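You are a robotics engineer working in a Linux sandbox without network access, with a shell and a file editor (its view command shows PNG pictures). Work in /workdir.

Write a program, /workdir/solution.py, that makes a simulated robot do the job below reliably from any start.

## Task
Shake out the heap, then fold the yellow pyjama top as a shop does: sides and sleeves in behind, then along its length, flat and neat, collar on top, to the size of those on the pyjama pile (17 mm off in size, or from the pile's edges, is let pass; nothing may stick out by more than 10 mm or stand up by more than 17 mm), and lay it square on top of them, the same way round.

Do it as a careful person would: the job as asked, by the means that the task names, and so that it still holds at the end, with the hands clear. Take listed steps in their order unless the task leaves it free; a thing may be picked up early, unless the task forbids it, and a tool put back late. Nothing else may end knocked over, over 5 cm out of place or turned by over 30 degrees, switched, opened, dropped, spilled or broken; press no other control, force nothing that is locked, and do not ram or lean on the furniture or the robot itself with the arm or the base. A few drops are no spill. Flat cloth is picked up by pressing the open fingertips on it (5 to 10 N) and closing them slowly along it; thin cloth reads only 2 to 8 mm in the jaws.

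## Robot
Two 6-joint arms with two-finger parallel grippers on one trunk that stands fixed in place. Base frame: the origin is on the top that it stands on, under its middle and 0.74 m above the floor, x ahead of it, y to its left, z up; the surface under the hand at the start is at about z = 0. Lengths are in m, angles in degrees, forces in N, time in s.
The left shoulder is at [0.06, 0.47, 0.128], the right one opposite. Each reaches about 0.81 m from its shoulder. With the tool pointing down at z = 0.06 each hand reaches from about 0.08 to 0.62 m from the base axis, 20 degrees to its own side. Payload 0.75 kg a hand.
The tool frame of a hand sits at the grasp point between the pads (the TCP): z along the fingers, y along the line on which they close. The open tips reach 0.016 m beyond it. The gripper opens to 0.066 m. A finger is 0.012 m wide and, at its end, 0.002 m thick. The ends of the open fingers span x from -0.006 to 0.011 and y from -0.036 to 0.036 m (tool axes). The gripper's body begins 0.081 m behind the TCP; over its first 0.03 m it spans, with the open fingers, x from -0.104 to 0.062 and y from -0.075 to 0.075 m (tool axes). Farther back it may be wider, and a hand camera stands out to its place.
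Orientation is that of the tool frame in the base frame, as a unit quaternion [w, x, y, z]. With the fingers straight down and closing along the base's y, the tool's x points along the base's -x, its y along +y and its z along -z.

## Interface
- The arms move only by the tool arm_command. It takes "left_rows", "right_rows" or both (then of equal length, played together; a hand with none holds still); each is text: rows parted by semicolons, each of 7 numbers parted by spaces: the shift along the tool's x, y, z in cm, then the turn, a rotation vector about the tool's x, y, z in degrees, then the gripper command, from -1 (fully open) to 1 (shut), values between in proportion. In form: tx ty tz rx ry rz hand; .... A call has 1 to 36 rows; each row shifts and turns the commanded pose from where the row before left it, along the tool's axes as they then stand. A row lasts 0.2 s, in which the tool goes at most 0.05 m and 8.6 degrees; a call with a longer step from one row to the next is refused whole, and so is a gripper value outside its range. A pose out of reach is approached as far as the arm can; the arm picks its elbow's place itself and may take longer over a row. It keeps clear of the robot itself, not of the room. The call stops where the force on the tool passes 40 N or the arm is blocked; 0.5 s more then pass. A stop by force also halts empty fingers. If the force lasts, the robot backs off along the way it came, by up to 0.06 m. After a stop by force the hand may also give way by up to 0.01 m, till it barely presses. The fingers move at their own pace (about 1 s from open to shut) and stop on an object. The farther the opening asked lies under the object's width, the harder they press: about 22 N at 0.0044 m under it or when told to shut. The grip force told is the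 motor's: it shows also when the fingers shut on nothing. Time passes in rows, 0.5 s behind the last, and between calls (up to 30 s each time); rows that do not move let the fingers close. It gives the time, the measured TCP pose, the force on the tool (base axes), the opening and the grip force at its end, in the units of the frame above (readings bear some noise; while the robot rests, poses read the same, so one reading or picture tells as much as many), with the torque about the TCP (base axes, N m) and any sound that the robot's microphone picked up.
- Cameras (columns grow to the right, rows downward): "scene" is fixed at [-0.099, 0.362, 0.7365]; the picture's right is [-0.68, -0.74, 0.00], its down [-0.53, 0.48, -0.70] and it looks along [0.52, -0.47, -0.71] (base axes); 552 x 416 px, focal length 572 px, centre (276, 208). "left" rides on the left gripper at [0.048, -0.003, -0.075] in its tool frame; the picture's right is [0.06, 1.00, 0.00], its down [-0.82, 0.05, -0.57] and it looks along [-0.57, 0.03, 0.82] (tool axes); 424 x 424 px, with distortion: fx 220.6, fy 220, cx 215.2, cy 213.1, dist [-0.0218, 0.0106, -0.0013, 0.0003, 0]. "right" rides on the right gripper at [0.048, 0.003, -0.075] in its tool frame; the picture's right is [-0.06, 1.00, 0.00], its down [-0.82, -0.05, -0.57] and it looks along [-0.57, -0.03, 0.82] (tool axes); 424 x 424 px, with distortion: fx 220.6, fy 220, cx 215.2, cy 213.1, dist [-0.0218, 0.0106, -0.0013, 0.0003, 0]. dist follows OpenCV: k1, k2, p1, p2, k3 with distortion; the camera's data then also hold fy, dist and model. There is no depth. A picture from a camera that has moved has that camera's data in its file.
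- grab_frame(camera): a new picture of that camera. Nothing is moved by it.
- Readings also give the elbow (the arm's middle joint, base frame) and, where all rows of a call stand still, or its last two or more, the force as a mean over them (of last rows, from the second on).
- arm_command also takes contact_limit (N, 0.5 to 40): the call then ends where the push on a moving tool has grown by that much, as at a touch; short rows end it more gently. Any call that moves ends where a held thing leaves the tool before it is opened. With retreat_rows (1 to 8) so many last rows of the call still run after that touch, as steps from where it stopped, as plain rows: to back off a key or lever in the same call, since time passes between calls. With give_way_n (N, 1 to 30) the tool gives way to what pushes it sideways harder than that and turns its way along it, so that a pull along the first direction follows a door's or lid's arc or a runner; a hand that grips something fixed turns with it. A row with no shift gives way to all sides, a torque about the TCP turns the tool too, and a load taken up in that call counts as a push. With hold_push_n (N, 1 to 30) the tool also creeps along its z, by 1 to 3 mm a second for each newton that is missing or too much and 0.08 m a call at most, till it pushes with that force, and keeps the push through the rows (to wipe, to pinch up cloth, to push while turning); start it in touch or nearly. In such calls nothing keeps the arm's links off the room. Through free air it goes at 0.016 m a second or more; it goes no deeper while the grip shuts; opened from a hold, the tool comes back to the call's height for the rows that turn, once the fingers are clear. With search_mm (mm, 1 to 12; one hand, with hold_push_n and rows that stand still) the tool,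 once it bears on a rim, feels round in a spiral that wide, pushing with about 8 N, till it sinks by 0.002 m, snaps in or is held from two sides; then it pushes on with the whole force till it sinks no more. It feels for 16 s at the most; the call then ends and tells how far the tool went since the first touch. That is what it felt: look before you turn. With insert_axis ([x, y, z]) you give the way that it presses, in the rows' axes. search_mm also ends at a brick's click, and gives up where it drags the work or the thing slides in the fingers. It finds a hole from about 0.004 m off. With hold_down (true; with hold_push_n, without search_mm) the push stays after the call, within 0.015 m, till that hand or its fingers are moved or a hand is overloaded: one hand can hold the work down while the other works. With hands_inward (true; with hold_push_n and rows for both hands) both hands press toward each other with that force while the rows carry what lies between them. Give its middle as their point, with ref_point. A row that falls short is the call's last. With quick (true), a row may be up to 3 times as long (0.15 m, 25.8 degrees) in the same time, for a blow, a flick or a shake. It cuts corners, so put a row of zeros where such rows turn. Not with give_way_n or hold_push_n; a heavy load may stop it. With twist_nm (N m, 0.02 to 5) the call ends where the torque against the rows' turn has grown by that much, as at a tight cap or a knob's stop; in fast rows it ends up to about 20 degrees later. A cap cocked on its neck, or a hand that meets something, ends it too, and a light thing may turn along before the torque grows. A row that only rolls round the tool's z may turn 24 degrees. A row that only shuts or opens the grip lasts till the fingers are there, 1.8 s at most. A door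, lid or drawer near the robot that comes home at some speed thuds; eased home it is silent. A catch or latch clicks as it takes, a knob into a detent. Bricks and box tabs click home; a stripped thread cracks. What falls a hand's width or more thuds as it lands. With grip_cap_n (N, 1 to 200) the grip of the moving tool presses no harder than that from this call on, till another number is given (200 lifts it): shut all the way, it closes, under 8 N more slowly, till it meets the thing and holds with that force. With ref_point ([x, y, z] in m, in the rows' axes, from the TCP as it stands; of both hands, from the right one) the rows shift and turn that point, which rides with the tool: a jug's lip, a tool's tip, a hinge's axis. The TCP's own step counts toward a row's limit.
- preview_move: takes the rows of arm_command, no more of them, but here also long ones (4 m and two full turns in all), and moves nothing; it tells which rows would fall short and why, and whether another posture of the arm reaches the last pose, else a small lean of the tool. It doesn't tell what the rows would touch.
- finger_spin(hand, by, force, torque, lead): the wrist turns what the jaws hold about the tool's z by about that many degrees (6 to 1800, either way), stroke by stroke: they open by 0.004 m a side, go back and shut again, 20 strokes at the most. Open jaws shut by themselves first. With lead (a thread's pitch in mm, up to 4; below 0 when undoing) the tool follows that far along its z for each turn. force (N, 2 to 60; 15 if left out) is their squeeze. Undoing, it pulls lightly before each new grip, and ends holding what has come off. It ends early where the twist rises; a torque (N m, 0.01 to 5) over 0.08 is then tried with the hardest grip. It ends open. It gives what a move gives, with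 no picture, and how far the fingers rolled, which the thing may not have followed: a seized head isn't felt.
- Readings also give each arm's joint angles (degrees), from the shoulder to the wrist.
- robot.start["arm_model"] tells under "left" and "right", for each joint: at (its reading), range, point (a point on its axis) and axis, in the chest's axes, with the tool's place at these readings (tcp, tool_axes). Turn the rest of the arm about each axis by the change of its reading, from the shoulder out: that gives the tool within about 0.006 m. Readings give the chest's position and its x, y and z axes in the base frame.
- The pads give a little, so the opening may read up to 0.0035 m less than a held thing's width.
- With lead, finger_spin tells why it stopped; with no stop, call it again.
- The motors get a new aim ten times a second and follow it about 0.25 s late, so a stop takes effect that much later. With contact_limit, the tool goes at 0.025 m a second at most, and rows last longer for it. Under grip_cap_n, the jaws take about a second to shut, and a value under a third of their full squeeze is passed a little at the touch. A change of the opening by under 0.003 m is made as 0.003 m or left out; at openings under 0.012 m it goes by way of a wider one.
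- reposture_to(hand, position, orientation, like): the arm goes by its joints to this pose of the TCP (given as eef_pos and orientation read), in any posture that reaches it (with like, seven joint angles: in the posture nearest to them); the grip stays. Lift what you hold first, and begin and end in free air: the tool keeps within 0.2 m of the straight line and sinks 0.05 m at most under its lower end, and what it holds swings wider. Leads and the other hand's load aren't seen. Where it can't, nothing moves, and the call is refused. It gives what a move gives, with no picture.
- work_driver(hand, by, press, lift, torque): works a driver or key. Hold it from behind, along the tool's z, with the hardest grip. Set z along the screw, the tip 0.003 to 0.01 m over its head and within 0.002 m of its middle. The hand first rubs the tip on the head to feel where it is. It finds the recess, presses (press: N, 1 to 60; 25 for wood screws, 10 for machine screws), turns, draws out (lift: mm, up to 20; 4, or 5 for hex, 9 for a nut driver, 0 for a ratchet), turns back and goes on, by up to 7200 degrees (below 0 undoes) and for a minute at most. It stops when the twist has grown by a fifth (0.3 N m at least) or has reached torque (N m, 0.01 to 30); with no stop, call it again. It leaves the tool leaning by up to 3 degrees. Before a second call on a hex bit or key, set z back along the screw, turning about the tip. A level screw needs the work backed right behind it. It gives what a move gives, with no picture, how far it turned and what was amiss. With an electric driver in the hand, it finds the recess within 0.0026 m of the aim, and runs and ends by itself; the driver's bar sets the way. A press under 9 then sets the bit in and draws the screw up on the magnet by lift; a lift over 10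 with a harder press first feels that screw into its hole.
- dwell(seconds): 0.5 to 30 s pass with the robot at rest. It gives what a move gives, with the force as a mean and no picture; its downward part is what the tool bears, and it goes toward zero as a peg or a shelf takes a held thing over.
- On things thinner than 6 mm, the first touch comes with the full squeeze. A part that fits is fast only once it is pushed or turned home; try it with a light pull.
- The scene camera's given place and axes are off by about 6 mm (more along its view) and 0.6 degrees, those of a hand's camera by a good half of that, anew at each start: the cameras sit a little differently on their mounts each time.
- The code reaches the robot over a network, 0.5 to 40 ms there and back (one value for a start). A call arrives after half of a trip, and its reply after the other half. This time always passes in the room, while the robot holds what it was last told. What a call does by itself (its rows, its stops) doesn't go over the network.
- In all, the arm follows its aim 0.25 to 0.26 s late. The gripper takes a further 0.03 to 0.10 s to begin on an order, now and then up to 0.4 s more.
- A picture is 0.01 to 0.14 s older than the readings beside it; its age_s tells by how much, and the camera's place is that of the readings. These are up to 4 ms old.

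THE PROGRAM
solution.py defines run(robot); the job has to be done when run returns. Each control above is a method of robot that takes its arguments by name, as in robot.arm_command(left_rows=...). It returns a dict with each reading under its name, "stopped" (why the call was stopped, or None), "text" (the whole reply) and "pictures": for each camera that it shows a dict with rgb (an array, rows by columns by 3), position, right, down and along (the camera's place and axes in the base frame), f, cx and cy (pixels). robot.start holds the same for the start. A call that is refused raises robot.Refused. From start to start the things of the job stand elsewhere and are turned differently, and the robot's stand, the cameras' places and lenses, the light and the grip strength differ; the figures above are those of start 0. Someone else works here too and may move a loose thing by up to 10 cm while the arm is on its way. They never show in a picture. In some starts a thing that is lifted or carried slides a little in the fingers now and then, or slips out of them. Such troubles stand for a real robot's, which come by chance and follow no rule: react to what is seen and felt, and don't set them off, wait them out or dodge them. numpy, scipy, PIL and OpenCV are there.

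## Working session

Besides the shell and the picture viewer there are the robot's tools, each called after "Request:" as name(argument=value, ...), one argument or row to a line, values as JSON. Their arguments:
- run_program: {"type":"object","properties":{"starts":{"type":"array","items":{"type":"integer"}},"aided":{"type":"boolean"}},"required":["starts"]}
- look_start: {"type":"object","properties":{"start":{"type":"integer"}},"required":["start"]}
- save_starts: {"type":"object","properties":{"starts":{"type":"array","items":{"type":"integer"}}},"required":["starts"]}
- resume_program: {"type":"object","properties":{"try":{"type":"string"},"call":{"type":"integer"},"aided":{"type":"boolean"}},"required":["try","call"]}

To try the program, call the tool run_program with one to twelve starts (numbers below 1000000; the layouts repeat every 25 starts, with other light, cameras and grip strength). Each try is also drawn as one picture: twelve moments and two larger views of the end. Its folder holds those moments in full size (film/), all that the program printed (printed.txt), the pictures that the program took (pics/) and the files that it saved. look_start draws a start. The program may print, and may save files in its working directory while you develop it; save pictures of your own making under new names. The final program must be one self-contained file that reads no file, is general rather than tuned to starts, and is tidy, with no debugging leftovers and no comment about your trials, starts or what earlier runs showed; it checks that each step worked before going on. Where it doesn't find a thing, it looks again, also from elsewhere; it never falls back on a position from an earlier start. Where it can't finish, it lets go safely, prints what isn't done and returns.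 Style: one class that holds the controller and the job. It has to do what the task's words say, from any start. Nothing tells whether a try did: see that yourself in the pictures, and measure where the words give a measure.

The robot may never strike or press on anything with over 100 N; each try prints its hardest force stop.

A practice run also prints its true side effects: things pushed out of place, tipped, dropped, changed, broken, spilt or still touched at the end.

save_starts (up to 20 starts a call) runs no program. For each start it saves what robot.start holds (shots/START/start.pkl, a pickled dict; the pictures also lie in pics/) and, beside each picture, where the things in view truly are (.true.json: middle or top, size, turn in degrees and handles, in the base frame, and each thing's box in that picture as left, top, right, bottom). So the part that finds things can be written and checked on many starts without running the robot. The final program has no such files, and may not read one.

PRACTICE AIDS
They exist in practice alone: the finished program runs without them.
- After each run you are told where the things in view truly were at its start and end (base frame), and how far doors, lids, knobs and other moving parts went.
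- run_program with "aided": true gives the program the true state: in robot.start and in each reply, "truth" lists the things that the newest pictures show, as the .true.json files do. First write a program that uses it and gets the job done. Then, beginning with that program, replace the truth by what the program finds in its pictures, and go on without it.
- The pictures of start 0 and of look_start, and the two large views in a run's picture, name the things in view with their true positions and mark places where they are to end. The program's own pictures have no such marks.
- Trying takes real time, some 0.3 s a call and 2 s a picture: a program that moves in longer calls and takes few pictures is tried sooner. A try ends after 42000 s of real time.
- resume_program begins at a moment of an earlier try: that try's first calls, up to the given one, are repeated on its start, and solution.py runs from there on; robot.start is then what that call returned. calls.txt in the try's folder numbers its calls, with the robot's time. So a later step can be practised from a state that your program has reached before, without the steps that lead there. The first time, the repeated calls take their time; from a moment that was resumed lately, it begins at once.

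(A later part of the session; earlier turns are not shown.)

```bash
cd /workdir/dev; cat core_see.py core_plan.py tail.py devrun.py v10.py fk mk
```

```text
def cells_to_table(cells):
    """Table coordinates of OpenCV points (column, row) of the plan view."""
    return PLAN_CORNER + CELL * np.asarray(cells, float).reshape(-1, 2)[:, ::-1]


def project(picture, points):
    """Pixels of points and their distance ahead of the camera."""
    local = (np.asarray(points, np.float32) - picture["place"].astype(np.float32)) @ picture["view"].astype(np.float32)
    depth = np.maximum(local[..., 2], 1e-3)
    x, y = np.clip(local[..., 0] / depth, -1.6, 1.6), np.clip(local[..., 1] / depth, -1.6, 1.6)
    K, (k1, k2, p1, p2, k3) = lens(picture)
    r2 = x * x + y * y
    radial = 1 + r2 * (k1 + r2 * (k2 + r2 * k3))
    u = K[0, 0] * (x * radial + 2 * p1 * x * y + p2 * (r2 + 2 * x * x)) + K[0, 2]
    v = K[1, 1] * (y * radial + p1 * (r2 + 2 * y * y) + 2 * p2 * x * y) + K[1, 2]
    return np.stack([u, v], -1).astype(np.float32), depth


def plan_points(height, step=1):
    rows, columns = np.mgrid[:PLAN_SHAPE[0]:step, :PLAN_SHAPE[1]:step]
    return np.stack([PLAN_CORNER[0] + CELL * rows, PLAN_CORNER[1] + CELL * columns, np.full(rows.shape, height)], -1).astype(np.float32)


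def colour_layers(picture):
    """Per pixel, from 0 to 255: yellow cloth, the pile's top, white print, and not hidden by the robot.

    Colours are judged against the wood of the table in the same picture.
    """
    def chroma(blur):
        smooth = cv2.GaussianBlur(picture["rgb"].astype(np.float32), (0, 0), blur)
        log = np.log(smooth + 3)
        return np.stack([log[..., 0] - log[..., 1], log[..., 1] - log[..., 2], smooth.max(2)], -1)

    fine, coarse, fingers = chroma(0.7), chroma(1.6), finger_mask(picture)
    on_table = cv2.remap(coarse * (1 - fingers)[..., None], project(picture, plan_points(0.0, 3))[0], None, cv2.INTER_NEAREST)
    warm = on_table[(on_table[..., 0] > 0.08) & (on_table[..., 1] > 0.2) & (on_table[..., 2] > 35)]
    if len(warm) < 50:
        return np.zeros(fingers.shape + (4,), np.uint8)
    tint = warm[:, 1] - warm[:, 0]
    wood = np.median(warm[tint < np.percentile(tint, 15) + 0.16], 0)
    red, yellow = fine[..., 0] - wood[0], fine[..., 1] - wood[1]
    neutral = (np.abs(coarse[..., 0] - wood[0] + 0.25) < 0.22) & (np.abs(coarse[..., 1] - wood[1] + 0.42) < 0.25)
    robot = (neutral & (coarse[..., 2] < 0.55 * wood[2])) | (coarse[..., 2] < 0.2 * wood[2])
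    hidden = cv2.dilate(cv2.morphologyEx(robot.astype(np.uint8), cv2.MORPH_OPEN, square(5)) | fingers,
                        square(7))
    cloth = np.clip((yellow - red - 0.05) / 0.26, 0, 1) * (red > -0.3) * (yellow > 0)
    pile = np.clip((-red - 0.2) / 0.35, 0, 1) * np.clip((yellow + 0.8) / 0.2, 0, 1)
    white = (yellow < -0.25) & (red > -0.42) & (fine[..., 2] > 0.85 * wood[2])
    return (255 * np.stack([cloth, pile, white, 1 - hidden], -1)).round().astype(np.uint8)


def plan_views(pictures, height):
    """Each picture's colour layers laid on a level plane, and how much each cell of it counts."""
    points = plan_points(height)
    for picture in pictures:
        pixels, depth = project(picture, points)
        flat = cv2.remap(picture["layers"], pixels, None, cv2.INTER_LINEAR) / np.float32(255)
        steep = (picture["place"][2] - height) / np.linalg.norm(points - picture["place"].astype(np.float32), axis=2)
        yield flat[..., :3], (flat[..., 3] > 0.99) * np.clip(steep - 0.35, 0, 1) ** 2 / depth ** 2 * picture.get("trust", 1)


def plan(pictures, height):
    """The blended plan view: layers for cloth, pile and print, and where anything was seen."""
    blend = total = 0
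    for layers, weight in plan_views(pictures, height):
        blend, total = blend + layers * weight[..., None], total + weight
    return blend / (total[..., None] + 1e-9), total > 0


def square(size):
    return np.ones((size, size), np.uint8)


def area(mask):
    return float(mask.sum()) * CELL ** 2


def centre_of(patch):
    return vec(*cells_to_table(cv2.findNonZero(patch)).mean(0), 0.0)


def largest_patch(mask):
    """The largest connected part of a mask, with its holes filled."""
    mask = cv2.morphologyEx(mask.astype(np.uint8), cv2.MORPH_OPEN, square(3))
    contours = cv2.findContours(mask, cv2.RETR_EXTERNAL, cv2.CHAIN_APPROX_NONE)[0]
    patch = np.zeros(mask.shape, np.uint8)
    if contours:
        cv2.drawContours(patch, [max(contours, key=cv2.contourArea)], -1, 1, cv2.FILLED)
    return patch


def outline(patch):
    """Points on the table round a patch."""
    contours = cv2.findContours(patch, cv2.RETR_EXTERNAL, cv2.CHAIN_APPROX_NONE)[0]
    if not contours:
        raise RuntimeError("the cloth is not to be seen")
    return cells_to_table(max(contours, key=len))


def cloth_in(pictures, height):
    """The yellow top in plan: its patch, the white print on it, and whether all of its edge is in view."""
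    layers, seen = plan(pictures, height)
    yellow = largest_patch(layers[..., 0] > 0.5)
    hull = cv2.fillConvexPoly(np.zeros_like(yellow), cv2.convexHull(cv2.findNonZero(yellow)), 1) if yellow.any() else yellow
    white = cv2.morphologyEx((layers[..., 2] > 0.5).astype(np.uint8), cv2.MORPH_OPEN, square(3)) & hull
    patch = largest_patch(cv2.morphologyEx(yellow | white, cv2.MORPH_CLOSE, square(3)))
    return {"patch": patch, "white": white, "height": height,
            "whole": area(patch) > 0.01 and area(cv2.dilate(patch, square(5)) & (1 - patch) & ~seen) < 0.0002}


def bared(cloth, pictures):
    """How much of the place where the cloth was seen shows none in newer pictures."""
    layers, seen = plan(pictures, cloth["height"])
    inside = cv2.erode(cloth["patch"], square(13)) & (1 - cv2.dilate(cloth["white"], square(21)))
    return area(cv2.morphologyEx(inside & seen & (np.maximum(layers[..., 0], layers[..., 2]) < 0.2), cv2.MORPH_OPEN, square(9)))


def footprint(pictures, height=0.006):
    """The part of the table that a heap covers from all sides."""
    return largest_patch(sum(weight * ((np.maximum(layers[..., 0], layers[..., 2]) < 0.3) - 0.12)
                             for layers, weight in plan_views(pictures, height)) < 0)


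def distance_field(patch):
    """A function that tells how far points lie outside a patch (below zero: inside)."""
    field = cv2.distanceTransform(1 - patch, cv2.DIST_L2, 5) - cv2.distanceTransform(patch, cv2.DIST_L2, 5)
    field = CELL * (field - 0.5 * np.sign(field))
    return lambda points: map_coordinates(field, ((np.asarray(points)[:, :2] - PLAN_CORNER) / CELL).T, order=1, mode="nearest")


def tip_of(patch, point, radius=0.035):
    """The direction in which the cloth spreads from a point of its outline."""
    near = cells_to_table(cv2.findNonZero(patch)) - point
    return unit(vec(*near[np.linalg.norm(near, axis=1) < radius].mean(0), 0.0))


def far_ends(patch):
    """The two points of a patch that lie farthest apart."""
    hull = cv2.convexHull(outline(patch).astype(np.float32)).reshape(-1, 2).astype(float)
    return max(itertools.combinations(hull, 2), key=lambda two: np.linalg.norm(two[0] - two[1]))


def spot(end, length, aside, height=0.0):
    """A point given by its distance from a square end, along the cloth and to the left of that."""
    return end["middle"] + length * along(end["heading"]) + aside * along(end["heading"] + 90) + height * UP


def seen_from(end, points):
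    """Distances of table points from a square end, along the cloth and to the left of that."""
    return (np.asarray(points)[..., :2] - end["middle"][:2]) @ np.stack([along(end["heading"]), along(end["heading"] + 90)], 1)[:2]


def square_end(patch, width, depth, near=None):
    """The end of a patch that is most like the end of a strip of this width, with straight sides `depth` long.

    Gives its middle, the heading into the cloth, its width, the share of its edges that lie as they should,
    the length of the patch and its outline as seen from there.
    """
    distance = distance_field(patch)
    across, down = np.linspace(-0.45, 0.45, 31), np.linspace(0.012, depth, 20)

    def misses(x):
        end = {"middle": vec(x[0], x[1], 0), "heading": 1000 * x[2]}
        return distance(np.vstack([spot(end, 0.0, x[3] * across[:, None])] + [spot(end, down[:, None], side * x[3] / 2) for side in (-1, 1)]))

    edge = outline(patch)
    centre = centre_of(patch)[:2]
    corners = cv2.approxPolyDP(cv2.convexHull(edge.astype(np.float32)), 0.004, True).reshape(-1, 2)
    guesses = []
    for a, b in itertools.permutations(corners.astype(float), 2):
        heading = heading_of(b - a) + 90
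        if 0.6 * width < np.linalg.norm(b - a) < 1.25 * width and along(heading)[:2] @ (centre - a) > 0:
            if near is None or abs(wrapped(heading - near)) < 35:
                guesses.append(vec(*(a + b) / 2, heading / 1000, np.linalg.norm(b - a)))
    fits = []
    for x in sorted(guesses, key=lambda x: np.minimum(np.abs(misses(x)), 0.03).sum())[:6]:
        for scale in (0.01, 0.003):
            x = least_squares(misses, x, loss="cauchy", f_scale=scale, x_scale=0.01, diff_step=1e-3, max_nfev=25).x
        fit = np.mean(1 / (1 + (misses(x) / 0.007) ** 4))
        fits.append((fit - 2 * abs(x[3] - width), {"middle": vec(x[0], x[1], 0), "heading": wrapped(1000 * x[2]), "width": x[3], "fit": fit}))
    if not fits:
        return None
    end = max(fits, key=lambda item: item[0])[1]
    local = seen_from(end, edge)
    return dict(end, length=local[np.abs(local[:, 1]) < 0.085, 0].max() + CELL / 2, local=local)


def breadth(local, side, length):
    """How far an outline, as seen from a square end, reaches to one side at a distance from that end."""
    apart = np.abs(local[:, 0] - length)
    return (side * local[apart < apart.min() + 0.004, 1]).max()


def cross_section(local, length):
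    """The middle and the width of an outline at a distance from a square end."""
    left, right = breadth(local, 1, length), breadth(local, -1, length)
    return (left - right) / 2, left + right


def cuff_of(local, side):
    """The place, along and aside, at which to take the cuff of an outline."""
    length = local[side * local[:, 1] > (side * local[:, 1]).max() - 0.004, 0].mean() - 0.012
    return length, breadth(local, side, length)


def collar_tips(local):
    """The middle between the shoulders of an outline, and by hand the ends of its collar."""
    chest = local[np.abs(local[:, 0] - local[:, 0].max() + 0.06) < 0.02, 1]
    middle, tips = (chest.max() + chest.min()) / 2, {}
    for hand in HANDS:
        aside = SIDE[hand] * (local[:, 1] - middle)
        tips[hand] = local[np.argmax(local[:, 0] - 10 * (aside - 0.058) ** 2 - (aside < 0.045))]
    return middle, tips


def pile_in(pictures):
    """The pile's top: its middle, the heading of its collar, its size and its outline; None if it does not show."""
    layers = plan(pictures, PILE_TOP - 0.002)[0]
    patch = largest_patch(layers[..., 1] > 0.5)
    moon = patch & (layers[..., 2] > 0.5)
    end = square_end(patch, 0.18, 0.17, heading_of(centre_of(patch) - centre_of(moon))) if moon.any() else None
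    return end and dict(end, middle=spot(end, end["length"] / 2, 0), length=end["length"] + RIM, width=end["width"] + RIM,
                        outline=outline(patch))


def overhangs(pile, local):
    """How far an outline, as seen from the pile, reaches beyond its edges: [[collar, fold], [left, right]]."""
    return np.stack([local.max(0), -local.min(0)], 1) - vec(pile["length"], pile["width"])[:, None] / 2


def fault_of(pile, local):
    """What is amiss with the outline of the top on the pile, if anything."""
    beyond = overhangs(pile, local)
    if np.abs(beyond.sum(1)).max() > LEEWAY:
        return "the top has not come to the pile's size"
    if np.abs(beyond).max() > LEEWAY:
        return "the top has not come to lie square on the pile"
    edges = [[breadth(local[:, ::-1], -1, aside) - pile["length"] / 2 for aside in np.linspace(-0.07, 0.07, 15)]]
    edges += [[breadth(local, side, length) - pile["width"] / 2 for length in np.linspace(-0.09, 0.06, 15)] for side in (1, -1)]
    if np.min(edges) < -2 * LEEWAY or np.max(np.max(edges, 1) - np.median(edges, 1)) > 0.011:
        return "an edge of the top is not straight"
    return None


def hand_for(end, side):
    """The hand that is nearer to a side of cloth which lies along the table."""
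    return "left" if side * along(end["heading"] + 90)[1] > 0 else "right"


def ready_to_fold(top):
    return (not top["face_up"] and not top["curled"] and top["fit"] > 0.93 and top["length"] > FLAT_LENGTH
            and abs(top["heading"]) > 171 and top["middle"][0] < 0.58)


def straight(end, width, short):
    """Whether folded cloth has even sides about a width apart, up to `short` of its far end."""
    sides = np.array([[breadth(end["local"], side, length) for length in np.arange(0.02, end["length"] - short, 0.01)] for side in (1, -1)])
    return np.ptp(sides, axis=1).max() < EVEN and abs(sides.max(1).sum() - width) < EVEN + 0.002


def arch(start, goal, rise):
    """Points on the way over which an edge is folded, with a rest at the goal."""
    return [start + (goal - start) * (1 - math.cos(a)) / 2 + rise * math.sin(a) * UP for a in np.radians([36, 72, 108, 144, 180, 180])]


def near(pile, goal):
    ahead, aside = seen_from(goal, pile["middle"])
    return abs(aside) < 0.022 and math.hypot(ahead, aside) < 0.04 and abs(wrapped(pile["heading"] - goal["heading"])) < 15


def slid(pile, way, share=1.0):
    """The pile after a share of a way: (distance to its left, its turn)."""
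    distance, twist = share * way[0], share * way[1]
    chord = distance * np.sinc(twist / 360) * along(pile["heading"] + 90 + twist / 2)
    return dict(pile, middle=pile["middle"] + chord, heading=pile["heading"] + twist)


def way_to(pile, goal):
    """The way that comes nearest to bringing the pile to a goal pose."""
    def misses(way):
        there = slid(pile, way)
        return np.append((there["middle"] - goal["middle"])[:2], 0.0015 * wrapped(there["heading"] - goal["heading"]))

    distance, twist = least_squares(misses, (seen_from(pile, goal["middle"])[1], 0.0), x_scale=(0.01, 5)).x
    return distance, np.clip(twist, -300 * abs(distance), 300 * abs(distance))


def pushing_point(way):
    """Where, along the pile's side, a push makes it take a way."""
    return 0.014 * math.radians(way[1]) / way[0]


def pushing(hand, pile, way, first, last, leans):
    """Fingertip poses that steer the pile between two shares of a way, or None if the hand cannot follow."""
    side = -math.copysign(1, way[0])
    stages = [(slid(pile, way, first), 0.036)] + [(slid(pile, way, share), -0.006) for share in np.linspace(first, last, 6)]
    for nearer, lean, yaw in itertools.product((0.0, 0.025), leans, (90, -90)):
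        point = np.clip(pushing_point(way), -0.065, 0.045) - nearer
        poses = [(spot(stage, max(point, -0.065), side * (pile["width"] / 2 + gap), 0.012),
                  tool_axes(stage["heading"] + yaw, lean, stage["heading"] - 90 * side)) for stage, gap in stages]
        if all(feasible(hand, p - TIP * R[:, 2], R) for p, R in poses):
            if np.ptp([inverse_kinematics(hand, p - TIP * R[:, 2], R)[5] for p, R in poses]) < 180:
                return poses
    return None


def pushes(pile, way, tiers=3):
    """The hands and their poses that slide the pile, in one push or two; None if they cannot.

    Fingers that lean well back touch the lowest top alone, so that the others ride on it.
    """
    for leans, share in itertools.product(((30, 35, 25, 40, 45, 50), (20, 15, 10), (5, 0))[:tiers], (0.0, 0.4, 0.6, 0.25)):
        rest = pushing("right", pile, way, share, 1.0, leans)
        first = rest and share and pushing("left", pile, way, 0.0, share, (30, 40, 50, 58))
        if rest and (first or not share):
            return [(hand, poses) for hand, poses in (("left", first), ("right", rest)) if poses]
    return None


def possible_way(pile, goal):
    """The way that the hands can follow which is most like the best one toward a goal pose, with its pushes."""
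    distance, twist = way_to(pile, goal)
    for share, more in itertools.product((1.0, 0.93, 0.75, 0.5), (0, -4, 4, -8, 8, -13, 13)):
        way = share * distance, share * (twist + more)
        planned = pushes(pile, way)
        if planned:
            return way, planned
    raise RuntimeError("the hands cannot get behind the pile")


def way_into_reach(pile, cloth):
    """The way on which to slide the pile so that both hands reach it, short of the cloth and with a way back."""
    options = []
    for way in itertools.product(np.arange(0.03, 0.36, 0.015), range(-60, 61, 5)):
        there = slid(pile, way)
        room = np.hypot(*np.maximum(0, np.abs(seen_from(there, cloth)) - (pile["length"] / 2, pile["width"] / 2)).T).min()
        first, last = (spot(there, ahead, 0.075) - SHOULDER["left"] for ahead in (-0.13, 0.095))
        reach = max(np.hypot(*first[:2]) - 0.02, np.hypot(*last[:2]))
        cramped = max(0, 0.19 - np.hypot(*(spot(there, -0.115, -0.075) - SHOULDER["right"])[:2]))
        if room > 0.025 and first[0] > 0.0 and reach < 0.75 and there["middle"][1] < cloth[:, 1].min() and abs(pushing_point(way)) < 0.075:
            options.append((10 * max(0, reach - 0.66) + 10 * max(0, 0.08 - first[0]) + 10 * cramped + 0.5 * way[0]
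                            + 0.0015 * abs(way[1]) / way[0], way))
    for _, way in sorted(options):
        if pushes(pile, way, 2) and pushes(slid(pile, way), way_to(slid(pile, way), pile), 2):
            return way
    raise RuntimeError("the pile cannot be brought within reach of both hands")




def run(robot):
    job = Job(robot)
    try:
        job.work()
        print("The top lies folded on the pile.")
    except (RuntimeError, robot.Refused) as trouble:
        job.give_up()
        print(f"Not done: {job.undone}, and what follows it, since {trouble}.")

import inspect, os, pickle, time, traceback
TAGS = {"see_heap": "heap", "see_top": "top", "see_sides": "sides", "see_strip": "strip", "see_pack": "pack", "see_stack": "laid", "find_pile": "pile", "find_stack": "final", "see_tangle": "tangle"}
STAGES = ("spread_heap", "shake_open", "lay_by_hem", "lay_across", "smooth_sleeve", "fold_point", "fold_length", "lay_on_pile", "slide", "put_down", "draw_out", "pat", "fetch")


def caller(names):
    return next((f.function for f in inspect.stack(0) if f.function in names), "?")


def brief(d):
    return {k: np.round(v, 3) if isinstance(v, (float, np.floating, np.ndarray)) else v for k, v in d.items() if k not in ("local", "outline", "patch", "white")} if isinstance(d, dict) else d


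class Dev(Job):
    def __init__(self, robot):
        super().__init__(robot)
        self.log, self.t0, self.n, self.last_truth, self.calls = open("log.txt", "a"), time.time(), 0, None, 0
        self.piles, self.attempt = {}, 0
        np.set_printoptions(precision=4, suppress=True, linewidth=250, legacy="1.25")
        for name in ("square_end", "bared", "overhangs", "straight", "way_into_reach", "fault_of"):
            globals()[name] = self.logged(globals().setdefault("_" + name, globals()[name]), name)
        for name in ("see_top", "find_pile", "find_stack", "see_pack"):
            setattr(self, name, self.logged(getattr(self, name), name))
        globals()["print"] = lambda *a, **k: __import__("builtins").print(*a, **k) if k else (self.note("PRINT", *a), __import__("builtins").print(*a))

    def logged(self, f, name):
        def g(*a, **k):
            out = f(*a, **k)
            self.note(name.upper(), brief(out))
            return out
        return g

    def note(self, *things):
        print(f"[{self.reply['time_s']:.1f} {time.time() - self.t0:.0f} #{self.calls}]", *things, file=self.log, flush=True)

    def see_truth(self, reply):
        for t in reply.get("truth") or []:
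            if "yellow" in t["name"]: self.last_truth = t
            elif "folded" in t["name"]: self.piles[t["centre"][2] > 0.02] = (t["centre"], t["yaw"])

    def fold_and_stack(self):
        self.attempt += 1
        v = variant(self.s, self.attempt); globals().update(v); self.note("ATTEMPT", self.attempt, v)
        super().fold_and_stack()
        self.note("GOOD", self.attempt)
        if self.attempt <= FORCED and time.time() - self.t0 < CAP - 4500: raise RuntimeError("forced")

    def send(self, paths, **options):
        if time.time() - self.t0 > CAP: raise TimeoutError("cap")
        stopped = super().send(paths, **options)
        self.calls += 1
        self.see_truth(self.reply)
        self.note("  ", len(next(iter(paths.values()))), options or "", *(f"{h[0]} {self.tips(h).round(3)} e{(1000 * (self.reading(h)[0] - self.sent[h][0])).round()} F{self.reply[h + '_force']} g{self.gap(h)}" for h in paths), stopped or "")
        if stopped: self.note("STOP", caller(STAGES), stopped)
        return stopped

    def press_and_close(self, hand, *a):
        super().press_and_close(hand, *a)
        self.note("PINCH", caller(STAGES), hand, self.gap(hand))

    def carry(self, *legs, **options):
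        super().carry(*legs, **options)
        if caller(STAGES) in ("lay_on_pile", "shake_open", "draw_out", "fetch"): self.glance(caller(STAGES)[:5])

    def put_down(self):
        self.note("PUT DOWN", traceback.format_exc()); self.glance("mishap")
        super().put_down()

    def settle(self, hand):
        super().settle(hand); self.calls += 1

    def take(self, camera):
        reply = self.robot.grab_frame(camera=camera); self.calls += 1
        self.see_truth(reply)
        robot, self.robot = self.robot, type("R", (), {"grab_frame": staticmethod(lambda camera: reply)})
        picture = super().take(camera)
        self.robot = robot
        return picture

    def survey(self, *a):
        return self.keep(TAGS.get(caller(TAGS), "x"), super().survey(*a))

    def look_down(self, *a):
        return self.keep(TAGS.get(caller(TAGS), "x"), super().look_down(*a))

    def look_over_edges(self, *a):
        return self.keep("laid", super().look_over_edges(*a))

    def keep(self, tag, pictures):
        self.n += 1
        pickle.dump(dict(pics=[{k: v for k, v in p.items() if k != "layers"} for p in pictures], truth=self.last_truth, piles=self.piles, errors=self.errors, pile=self.pile, home=self.home), open(f"k{self.n:03d}_{tag}.pkl", "wb"))
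        self.note("KEEP", self.n, tag, {k: v for k, v in (self.last_truth or {}).items() if k not in ("name", "box")}, "PILES", self.piles)
        return pictures

    def glance(self, tag):
        self.keep("g_" + tag, [self.take(c) for c in ("scene",) + HANDS])


def run(robot):
    job = Dev(robot)
    s = int(os.getcwd().split("start")[-1].split("_")[0])
    job.s = s; globals().update(variant(s, 0))
    try:
        job.work(); print("done")
    except (RuntimeError, robot.Refused) as e:
        job.note(traceback.format_exc()); print("failed", e); job.give_up()
    except Exception as e:
        job.note(traceback.format_exc()); print("BUG", e)
    print(s, "real", round(time.time() - job.t0))


def variant(s, attempt):
    order = [0, 2, 3, 4, 5, 7, 8, 11, 14, 15, 20, 23]
    k = (order.index(s % 25) if s % 25 in order else s % 12) + max(0, attempt - 1)
    v = dict(ATTEMPTS=2, FORCED=1, CAP=9500)
    v.update(TOP_LAYER_PINCH=(Pinch(0.05, 0.04, 0, True), Pinch(0.036, 0.044, 0, True), Pinch(0.05, 0.04, 0, False))[k % 3], EXTRA_LENGTH=(0.018, 0.024)[k // 3 % 2])
    return v
#!/bin/bash
cd /workdir; python3 dev/fake2.py 0 1 2 3 4 5 6 7 8 9 10 11 12 > /tmp/a.txt 2>&1 & python3 dev/fake2.py 13 14 15 16 17 18 19 20 21 22 23 24 > /tmp/b.txt 2>&1; wait
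cat /tmp/a.txt /tmp/b.txt | cut -c1-130 | uniq -w 25 | grep -v "pretend\|^done\| real \|slipped or caught\.$" | paste -sd' ' | sed 's/releases [0-9]*/\n/g' | grep -n -v "^ *sim time [0-9]* $"
#!/bin/bash
cd /workdir/dev; cat core_head.py core_cam.py core_see.py core_plan.py job.py "$@" > ../solution.py
```

```bash
cd /workdir; cat dev/pf.py; python3 dev/pf.py 028 all all 2>&1 | cut -c1-170 | head -70; cat /tmp/hc.py
```

```text
"""pf.py run starts which: edge profiles of the k-th laid keep against the true pile"""
exec(open('/workdir/dev/mv.py').read().split("if __name__")[0])
mm=lambda a:' '.join('%3d'%round(1000*x) for x in np.ravel(a))
def stack_cloth(d,pile):
    corners = vec(-1, 1, 1, 1, 1, -1, -1, -1).reshape(4, 2) * (pile["length"] / 2, pile["width"] / 2)
    cells=seen_from(pile, plan_points(0.0)) / np.abs(corners[0])
    for p,a,b in zip(d['pics'],corners,np.roll(corners,1,axis=0)): p['trust']=1 + 30 * (cells @ np.sign((a + b).round(6)) >= np.abs(cells).max(2)).astype(np.uint8)
    return cloth_in(d['pics'],PILE_TOP+0.016)
if __name__=='__main__':
  a=sys.argv
  for dd in sorted(glob.glob(f'/workdir/runs/{a[1]}_start*'),key=lambda d:int(d.split('start')[1])):
    s=dd.split('start')[1]
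    if a[2]!='all' and s not in a[2].split(','): continue
    fs=files(a[1],['laid'],[s])
    for f in (fs if a[3]=='all' else [fs[int(k)] for k in a[3].split(',') if fs]):
        d=load_keep(f); est=d['pile']; cloth=stack_cloth(d,est)
        pile=est
        if d['piles']: c,h=d['piles'][True]; pile=dict(middle=vec(*c[:2],0),heading=h+90,length=.229,width=.189)
        L=seen_from(pile,outline(cloth['patch']))
        prof={'fold':[breadth(L[:,::-1],-1,v)-.1145 for v in np.linspace(-.07,.07,15)],'left':[breadth(L,1,u)-.0945 for u in np.linspace(-.09,.06,15)],'right':[breadth(L,-1,u)-.0945 for u in np.linspace(-.09,.06,15)]}
        o=overhangs(pile,L)
        teal=largest_patch(plan(d['pics'],PILE_TOP-0.002)[0][...,1]>0.5)
        print(s,f[-12:-9],'max',mm(o),'size',mm(o.reshape(2,2).sum(1)),'|',' | '.join(k+' '+mm([min(p),np.median(p)]) for k,p in prof.items()),'| moon %.4f'%area(cloth['white']),'z',d['truth'] and mm(d['truth']['top_z']-.042),'est',mm(seen_from(pile,est['middle'])),mm([est['length']-.229,est['width']-.189]),'teal',mm(overhangs(est,seen_from(est,outline(teal)))) if teal.any() else '')
100 021 max -32  19  -3  -1 size -13  -4 | fold -15   8 | left -13  -7 | right -20  -4 | moon 0.0033 z  42 est   2   0  -2  -2 teal   3 -157   2  -2
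100 023 max -10  10  -3  -2 size   0  -5 | fold  -1   3 | left -11  -6 | right  -8  -5 | moon 0.0031 z  35 est   3   0  -2  -2 teal   3 -175   2  -2
102 019 max -14   0  -1   9 size -14   8 | fold  -5  -2 | left -13  -6 | right  -7   6 | moon 0.0029 z  37 est   4   0  -2  -3 teal   1 -177   1  -2
102 021 max -15   0  -1   9 size -14   9 | fold -15  -1 | left -11  -6 | right  -8   6 | moon 0.0030 z  32 est   4   0  -2  -3 teal   1 -174 -15  -2
102 022 max -15   0   0   9 size -15   9 | fold  -7  -1 | left -10  -5 | right  -8   6 | moon 0.0030 z  32 est   4   0  -2  -3 teal   1 -174 -15  -2
102 024 max -10  -2   0   9 size -12  10 | fold  -6  -3 | left -10  -5 | right -10   5 | moon 0.0029 z  33 est   5   0  -2  -3 teal   1 -173 -16  -1
103 020 max -42   9 -14  20 size -34   6 | fold -53   5 | left -34 -21 | right  -9  15 | moon 0.0028 z  40 est  -9 -10   0  -3 teal  10 -24   6  -5
103 022 max -19  10   2  19 size  -9  21 | fold -44   2 | left -32 -11 | right  -5  17 | moon 0.0027 z  35 est  -3  -7   0  -3 teal   3 -179   1  -2
103 023 max -21   9   2  19 size -11  21 | fold -44   2 | left -32 -12 | right  -5  17 | moon 0.0027 z  35 est  -3  -7   0  -3 teal   3 -179   1  -2
103 025 max -15   8   3  19 size  -7  22 | fold -40   0 | left -30 -13 | right  -7  17 | moon 0.0026 z  34 est  -3  -7   0  -3 teal   3 -204 -13 -96
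103 026 max -15   8   3  19 size  -7  22 | fold -42   0 | left -30 -12 | right  -7  17 | moon 0.0026 z  34 est  -3  -7   0  -3 teal   3 -204 -13 -96
103 028 max -16   6   2  19 size -10  20 | fold -35  -2 | left -29 -12 | right  -4  18 | moon 0.0025 z  34 est  -3  -7   0  -3 teal   3 -206 -13 -88
104 020 max -22   8  -4  -3 size -14  -7 | fold -10   1 | left -18  -7 | right -36  -8 | moon 0.0030 z  43 est  -6   4  -3  -2 teal  -2 -150   0 -98
104 022 max -18   9   4  -4 size -10  -1 | fold -12   1 | left  -7  -4 | right -39  -9 | moon 0.0028 z  36 est  -6   4  -3  -2 teal  -2 -169   0 -99
105 020 max  15 -18  15  23 size  -4  38 | fold -38 -25 | left  -3  11 | right  12  19 | moon 0.0019 z  41 est   2   2   4   1 teal -204  -3 -15 -13
105 022 max   0 -12  19  23 size -12  41 | fold -29 -16 | left   2  14 | right  12  20 | moon 0.0022 z  36 est   3   2   4   1 teal -213  -1 -15 -33
105 023 max   0 -11  19  23 size -11  42 | fold -38 -17 | left   2  13 | right  12  19 | moon 0.0023 z  36 est   3   2   4   1 teal -212  -1 -15 -33
105 024 max   2 -11  18  21 size  -9  39 | fold -38 -16 | left   3  13 | right   9  18 | moon 0.0022 z  35 est   3   3   4   1 teal -213  -2 -14 -35
105 025 max   2 -11  18  21 size  -9  39 | fold -38 -16 | left   3  13 | right   9  18 | moon 0.0023 z  35 est   3   3   4   1 teal -213  -2 -15 -44
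105 026 max   1  -9  20  21 size  -8  40 | fold -37 -15 | left   4  15 | right  10  18 | moon 0.0023 z  34 est   2   3   4   1 teal -215  -1 -15 -44
107 021 max -27  15  -7   4 size -13  -3 | fold   0  11 | left -38 -13 | right -26   0 | moon 0.0031 z  53 est  -4   0  -1  -3 teal   1 -156   1  -2
107 023 max -11   9  -1   5 size  -2   4 | fold  -1   6 | left -19  -7 | right -19   0 | moon 0.0028 z  39 est  -3   0  -1  -3 teal   1 -176   1 -48
108 024 max -34  22   0  -4 size -12  -4 | fold   7  19 | left -15  -4 | right -32  -6 | moon 0.0028 z  40 est  -6   1  -1  -3 teal   5 -168   0  -3
108 026 max -20  16   1   1 size  -4   2 | fold  -1  13 | left  -6  -1 | right -23  -2 | moon 0.0026 z  30 est  -4   1  -1  -3 teal  -1 -171 -41  -3
111 019 max -25   7  23 -12 size -18  11 | fold  -2   3 | left  14  22 | right -35 -26 | moon 0.0026 z  45 est  -1   0   2   1 teal  -1 -62   1  -5
111 021 max -15   8  19 -11 size  -7   9 | fold  -9   7 | left   9  16 | right -16 -15 | moon 0.0029 z  35 est   0  -1   2   1 teal   1 -115 -65  -5
111 022 max -16   8  18 -11 size  -8   8 | fold  -1   7 | left   9  15 | right -16 -15 | moon 0.0029 z  35 est   0  -1   2   1 teal  -1 -113 -68  -5
111 024 max  -3   6  18  -4 size   3  15 | fold  -3   1 | left   8  16 | right -15 -12 | moon 0.0027 z  33 est   0  -1   2   1 teal  -1 -204 -109 -27
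111 025 max  -3   5  19  -4 size   2  15 | fold  -3   1 | left   8  17 | right -15 -12 | moon 0.0027 z  33 est   0  -1   2   1 teal   1 -204 -107 -21
111 027 max  -4   6  20  -4 size   2  15 | fold  -5   1 | left   7  17 | right -18 -12 | moon 0.0027 z  32 est   0   0   2   1 teal  -1 -198 -103 -20
111 062 max   5  -7   1  12 size  -2  12 | fold -16 -11 | left -12  -9 | right  -3   9 | moon 0.0023 z  44 est  -1  -1   1   0 teal   3 -168   2 -113
114 020 max -46  10  -5   0 size -36  -5 | fold  -3   8 | left -38 -10 | right -26  -3 | moon 0.0031 z  44 est  -4  -3  -3  -3 teal   1 -148   0  -3
114 022 max -26   5  -3   1 size -21  -2 | fold  -3   4 | left -24  -8 | right  -6   0 | moon 0.0024 z  38 est  -4  -3  -3  -3 teal   1 -168   0  -3
114 023 max -26   5  -3   1 size -21  -2 | fold  -4   4 | left -24  -8 | right  -6   0 | moon 0.0025 z  38 est  -4  -3  -3  -3 teal   1 -164   0  -3
114 025 max -31   5  -3   1 size -26  -2 | fold -10   1 | left -20  -7 | right  -8  -1 | moon 0.0024 z  37 est  -5  -3  -3  -3 teal   1 -174   0  -3
114 026 max -31   5  -3   1 size -26  -2 | fold -10   1 | left -18  -7 | right  -8  -1 | moon 0.0024 z  37 est  -5  -3  -3  -3 teal   1 -174   0  -3
114 028 max -21   1  -5   1 size -20  -4 | fold -12  -3 | left -16  -7 | right  -8  -1 | moon 0.0022 z  38 est  -5  -3  -3  -3 teal   1 -178  -1  -3
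115 019 max -15  12  -5  12 size  -4   7 | fold   5  10 | left -26 -11 | right -28  10 | moon 0.0028 z  40 est -13  -4  -3  -3 teal  13 -172   6  -6
115 021 max -17  12   1  12 size  -5  13 | fold   5  10 | left -20  -6 | right -19   9 | moon 0.0029 z  35 est  -3   1  -3  -3 teal   5 -166   3  -3
115 022 max -19  13   1  12 size  -7  13 | fold   5  10 | left -20  -6 | right -19   9 | moon 0.0030 z  35 est  -1   1  -3  -3 teal   3 -164   3  -3
115 024 max -20  11   7  13 size  -9  20 | fold   4   8 | left -18  -6 | right -22  10 | moon 0.0029 z  37 est   0   1  -3  -3 teal   1 -163 -15  -2
115 025 max -20  10   7  13 size -10  20 | fold   0   8 | left -18  -5 | right -21  10 | moon 0.0029 z  37 est   0   1  -3  -3 teal   3 -164 -15  -2
115 027 max -16   6   8  13 size -10  21 | fold  -2   4 | left -18  -5 | right -23  10 | moon 0.0026 z  37 est   0   1  -3  -3 teal   3 -163 -36  -4
120 022 max  -8   0 -12  12 size  -8   0 | fold -27  -1 | left -28 -20 | right  -6   6 | moon 0.0027 z  47 est -10  -7  -4  -3 teal  12 -157   4 -119
120 023 max -10   1 -11  12 size  -8   1 | fold -20   1 | left -27 -15 | right  -6   7 | moon 0.0029 z  37 est  -2  -6  -4  -3 teal   3 -158   4 -120
123 024 max -31  19  -2  -8 size -12  -9 | fold   3  15 | left -11  -4 | right -35 -10 | moon 0.0027 z  42 est  -8   0  -4  -4 teal   2 -152 -104  -2
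123 026 max -27  17  -1  -7 size  -9  -9 | fold  12  14 | left  -8  -4 | right -28  -9 | moon 0.0026 z  32 est  -8   0  -4  -4 teal   1 -157 -106  -2
123 027 max -27  18  -2  -7 size  -9  -9 | fold  12  14 | left  -8  -4 | right -28  -9 | moon 0.0026 z  32 est  -8   0  -4  -4 teal   1 -157 -105  -2
123 029 max -32  21  -1  -7 size -11  -8 | fold   4  18 | left -15  -2 | right -35 -11 | moon 0.0025 z  31 est  -9   0  -4  -4 teal   1 -127 -105  -1
123 030 max -30  21  -1  -7 size  -9  -8 | fold   3  19 | left -15  -2 | right -35 -11 | moon 0.0025 z  31 est  -9   0  -4  -4 teal   5 -127 -106  -1
123 032 max -28  16   0  -6 size -12  -6 | fold  14  15 | left -13  -3 | right -23 -11 | moon 0.0024 z  33 est  -7   0  -4  -4 teal  -1 -125 -107  -1
exec(open('/workdir/dev/pf.py').read().split("if __name__=='__main__'")[0])
import re
for run in sys.argv[1].split(','):
  for dd in sorted(glob.glob(f'/workdir/runs/{run}_start*'),key=lambda d:int(d.split('start')[1])):
    s=dd.split('start')[1]; fs=files(run,['strip','pack','laid'],[s]); k=[i for i,f in enumerate(fs) if 'laid' in f]
    if not k: continue
    d=load_keep([f for f in fs[:k[0]] if 'strip' in f][-1]); e=square_end(cloth_in(d['pics'],0.009)['patch'],0.186,0.3,180)
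    m0,w0=cross_section(e['local'],0.03); m1=cross_section(e['local'],0.36)[0]
    C=lambda d,F:np.array(sorted(seen_from(F,np.array(d['truth']['own_corners'][:2])).tolist(),key=lambda p:-p[1]))
    a=C(d,e); p=vw.load(fs[k[0]-1]); b=C(p,e)
    l=load_keep(fs[k[0]]); c,h=l['piles'][True]; P=dict(middle=vec(*c[:2],0),heading=h+90,length=.229,width=.189); c=C(l,P)[::-1]
    o=overhangs(P,seen_from(P,outline(stack_cloth(l,l['pile'])['patch'])))
    L=open(dd+'/log.txt').read().split('\n'); i=[j for j,x in enumerate(L) if 'PINCH fold_length right' in x][0]
    g=[x.split()[-1] for x in L if 'PINCH fold_length' in x][:2]; ax=[re.findall(r"axis': \[([-0-9.]*)",L[j-1])[0][:5] for j,x in enumerate(L) if 'PINCH fold_length' in x][:2]
    print(s,'hem w',mm([w0]),'strip R,L v',mm(a[:,1]-m0),'u',mm(a[:,0]),'| pack v',mm(b[:,1]-m1),'u',mm(b[:,0]),'| laid v',mm(-c[:,1]),'u',mm(c[:,0]),'| over R,L',mm(o[1][::-1]),'gaps L,R',*g,re.findall(r'g([0-9.]+)',L[i+1]),*ax)
```

```bash
cd /workdir; cat dev/fake2.py; ls runs | tail -15; du -sh runs; df -h . | tail -1
```

```text
"""kinematic stand-in with a flat painted world"""
import random, pickle, sys, os, glob, json, numpy as np, cv2
from scipy.spatial.transform import Rotation as Rot
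src = open('/workdir/solution.py').read(); ns = {}; exec(src, ns); globals().update({k: v for k, v in ns.items() if not k.startswith('__')})
def shirt(kind, hem, heading):
    e = {"middle": vec(*hem, 0), "heading": heading}
    h = {"flat": [(0, .162), (.25, .162), (.245, .22), (.33, .236), (.375, .155), (.43, .058), (.41, 0)],
         "flop": [(0, .162), (.2, .162), (.26, .24), (.28, .22), (.28, 0)], "strip": [(0, .095), (.41, .095), (.43, .058), (.41, 0)],
         "laid": [(0, .095), (.21, .095), (.229, .058), (.21, 0)], "pack": [(.19, .095), (.41, .095), (.43, .058), (.41, 0)]}[kind]
    P = np.array([spot(e, *q, {"laid": 0.056, "pack": 0.014, "strip": 0.009}.get(kind, 0)) for q in h + [(a, -b) for a, b in h[::-1]]])
    return P, [spot(e, .015, .15), spot(e, .015, -.15), spot(e, .32, -.25), spot(e, .32, .25)]
class Fake:
    class Refused(Exception): pass
    def __init__(s, n):
        s.start = pickle.load(open(f'/workdir/shots/{n}/start.pkl', 'rb')); s.cur = dict(s.start); s.t = 0; s.n = n
        s.P = {h: (np.array(s.start[h + '_eef_pos']), Rot.from_quat(np.roll(s.start[h + '_orientation'], -1))) for h in HANDS}
        s.mount = {}
        for h in HANDS:
            p, R = s.P[h]; pic = s.start['pictures'][h]; s.mount[h] = (R.inv().apply(pic['position'] - p), R.inv().as_matrix() @ camera_axes(pic))
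        for f in glob.glob(f'/workdir/shots/{n}/pics/*.true.json'):
            for t in json.load(open(f))['things']:
                if 'folded' in t['name'] and t['centre'][2] > 0.025: s.pile = t
        s.B = n % 25 in (2, 5, 8, 9, 11, 12, 20, 21, 23); s.releases = 0; s.closed = False; s.low = 9; s.gap = 9
    def arm_command(s, quick=False, **kw):
        for h in HANDS:
            if h + '_rows' not in kw: continue
            p, R = s.P[h]; rows = [np.array(r.split(), float) for r in kw[h + '_rows'].split(';')]; k = 3 if quick else 1
            assert len(rows) <= 36
            for r in rows:
                assert np.linalg.norm(r[:3]) <= 5.0 * k and np.linalg.norm(r[3:6]) <= 8.6 * k and abs(r[6]) <= 1, r
                p = p + R.apply(r[:3] / 100); R = R * Rot.from_rotvec(r[3:6], degrees=True)
                if s.t > 3 and not feasible(h, p, R.as_matrix(), -0.5): print('infeasible', s.t, h, p.round(3), inverse_kinematics(h, p, R.as_matrix()))
            if 'hold_push_n' in kw: p = p + 0.008 * R.apply(kw.get('insert_axis', [0, 0, 1]))
            s.P[h] = (p, R); s.cur[h + '_eef_pos'] = list(p); s.cur[h + '_orientation'] = list(np.roll(R.as_quat(), 1)); s.cur[h + '_finger_gap'] = max(0.004, 0.033 * (1 - r[6]))
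            if 'hold_push_n' in kw: s.P[h] = (p + 0.005 * R.apply(kw.get('insert_axis', [0, 0, 1])), R)
            q = inverse_kinematics(h, p, R.as_matrix()) * JOINT_SIGN[h]; s.cur[h + '_joint angles'] = list(np.insert(q, 2, 0))
        closed = any(s.cur[h + '_finger_gap'] < 0.005 for h in HANDS); s.releases += s.closed and not closed; s.closed = closed
        s.t += 0.5 + 0.2 * len(rows); s.cur['time_s'] = s.t; s.cur['stopped'] = None
        if closed and 'hold_push_n' not in kw and random.random() < s.chance:
            s.cur['stopped'] = 'left the tool'; s.cur[random.choice([h for h in HANDS if s.cur[h + '_finger_gap'] < 0.005]) + '_finger_gap'] = 0.0
        return dict(s.cur)
    def reposture_to(s, hand, position, orientation, like=None):
        s.P[hand] = (np.array(position), Rot.from_quat(np.roll(orientation, -1))); s.t += 1
        return dict(s.cur)
    state = 'heap'; chance = float(os.environ.get('SLIP', 0))
    def world(s):
        k = s.state; hem, hd = (0.548, 0.05), 178
        if k == 'heap': return np.array([(.2, .07, 0), (.224, .156, 0), (.33, .14, 0), (.39, .02, 0), (.344, -.056, 0), (.25, -.03, 0)]), None, None
        if k == 'bunch': return np.array([(.2, .12, 0), (.3, .2, 0), (.55, .28, 0), (.6, .15, 0), (.5, .08, 0), (.3, .07, 0)]), None, None
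        if k == 'lay1': return (*shirt('flop', (0.49, 0.03), 176), vec(0.25, 0.04, 0) if s.B else None)
        if k == 'opened': return (*shirt('flop', (0.54, 0.09), 176), vec(0.3, 0.09, 0) if s.B else None)
        if k == 'across': return (*shirt('flop', (0.34, -0.03), 92), None)
        if k == 'near': return (*shirt('flat', (0.165, 0.05), 2), vec(0.42, 0.04, 0))
        if k == 'laid':
            e = {"middle": vec(*s.pile['centre'][:2], 0), "heading": s.pile['yaw'] + 90}
            return (*shirt('laid', spot(e, -0.1145, 0)[:2], e['heading']), spot(e, -0.04, 0, 0.056))
        return (*shirt(k, hem, hd), None)
    def grab_frame(s, camera):
        pic = dict(s.start['pictures'][camera])
        if camera in HANDS:
            p, R = s.P[camera]; pic['position'] = p + R.apply(s.mount[camera][0]); pic['right'], pic['down'], pic['along'] = (R.as_matrix() @ s.mount[camera][1]).T
        pic['place'], pic['view'] = np.array(pic['position']), camera_axes(pic)
        im = np.zeros_like(pic['rgb']); im[:] = (165, 120, 78)
        def fill(P, c):
            P = np.vstack([np.linspace(a, b, 20) for a, b in zip(P, np.roll(P, -1, 0))]); cv2.fillPoly(im, [np.round(project(pic, P)[0] * 8).astype('i4')], c, cv2.LINE_AA, 3)
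        disc = lambda c: np.array([c + 0.03 * along(a) for a in range(0, 360, 20)])
        e = {"middle": vec(*s.pile['centre'][:2], 0.04), "heading": s.pile['yaw'] + 90}
        fill(np.array([spot(e, *q) for q in ((-.11, .09), (.095, .09), (.11, .055), (.095, 0), (.11, -.055), (.095, -.09), (-.11, -.09))]), (60, 130, 120)); fill(disc(spot(e, -0.04, 0)), (220, 220, 215))
        P, own, moon = s.world(); fill(P, (175, 138, 58))
        if moon is not None: fill(disc(moon), (220, 220, 215))
        pic['rgb'] = im; s.t += 0.05
        return dict(s.cur, pictures={camera: pic}, truth=[dict(name='yellow', neck=[0,0,1], top_z=0, own_corners=0)])
def hook(r):
    J = ns['Job']
    def after(name, f):
        def g(self, *a):
            out = getattr(J, name)(self, *a); f(self, *a); return out
        setattr(ns['Dev'], name, g)
    to = lambda k: lambda self, *a: setattr(r, 'state', k)
    after('slide', lambda self, way: setattr(r, 'pile', dict(centre=self.pile['middle'], yaw=self.pile['heading'] - 90)))
    for name, k in dict(spread_heap='lay1', shake_open='opened', lay_across='across', fold_sides='strip', fold_length='pack', lay_on_pile='laid').items(): after(name, to(k))
    after('lay_by_hem', lambda self, top, side, far: setattr(r, 'state', 'flat' if far else 'near'))
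    def clear(self, patch):
        if caller_is('fetch'): r.state = 'bunch'
        else: J.check_clear(self, patch)
    caller_is = lambda n: sys._getframe(2).f_code.co_name == n
    ns['Dev'].check_clear = clear
    fails = [1] * int(os.environ.get('REDO', 0))
    def check(self, *a):
        if fails: fails.pop(); raise RuntimeError('pretend')
    after('true_up', check)
if __name__ == '__main__':
    ns['calibrate'] = lambda pics: ({c: np.zeros(12) for c in HANDS + ('scene',)}, {c: 9999 for c in HANDS + ('scene',)})
    for n in sys.argv[1:]:
        os.system(f'rm -rf /tmp/fk_start{n}; mkdir -p /tmp/fk_start{n}'); os.chdir(f'/tmp/fk_start{n}'); random.seed(int(n))
        r = Fake(int(n)); hook(r); ns['run'](r); sys.stdout.write(f'sim time {round(r.t)} releases {r.releases}\n')
027_start90
027_start95
027_start98
028_start100
028_start102
028_start103
028_start104
028_start105
028_start107
028_start108
028_start111
028_start114
028_start115
028_start120
028_start123
13G	runs
/dev/vda        252G   19G   63G  23% /
```

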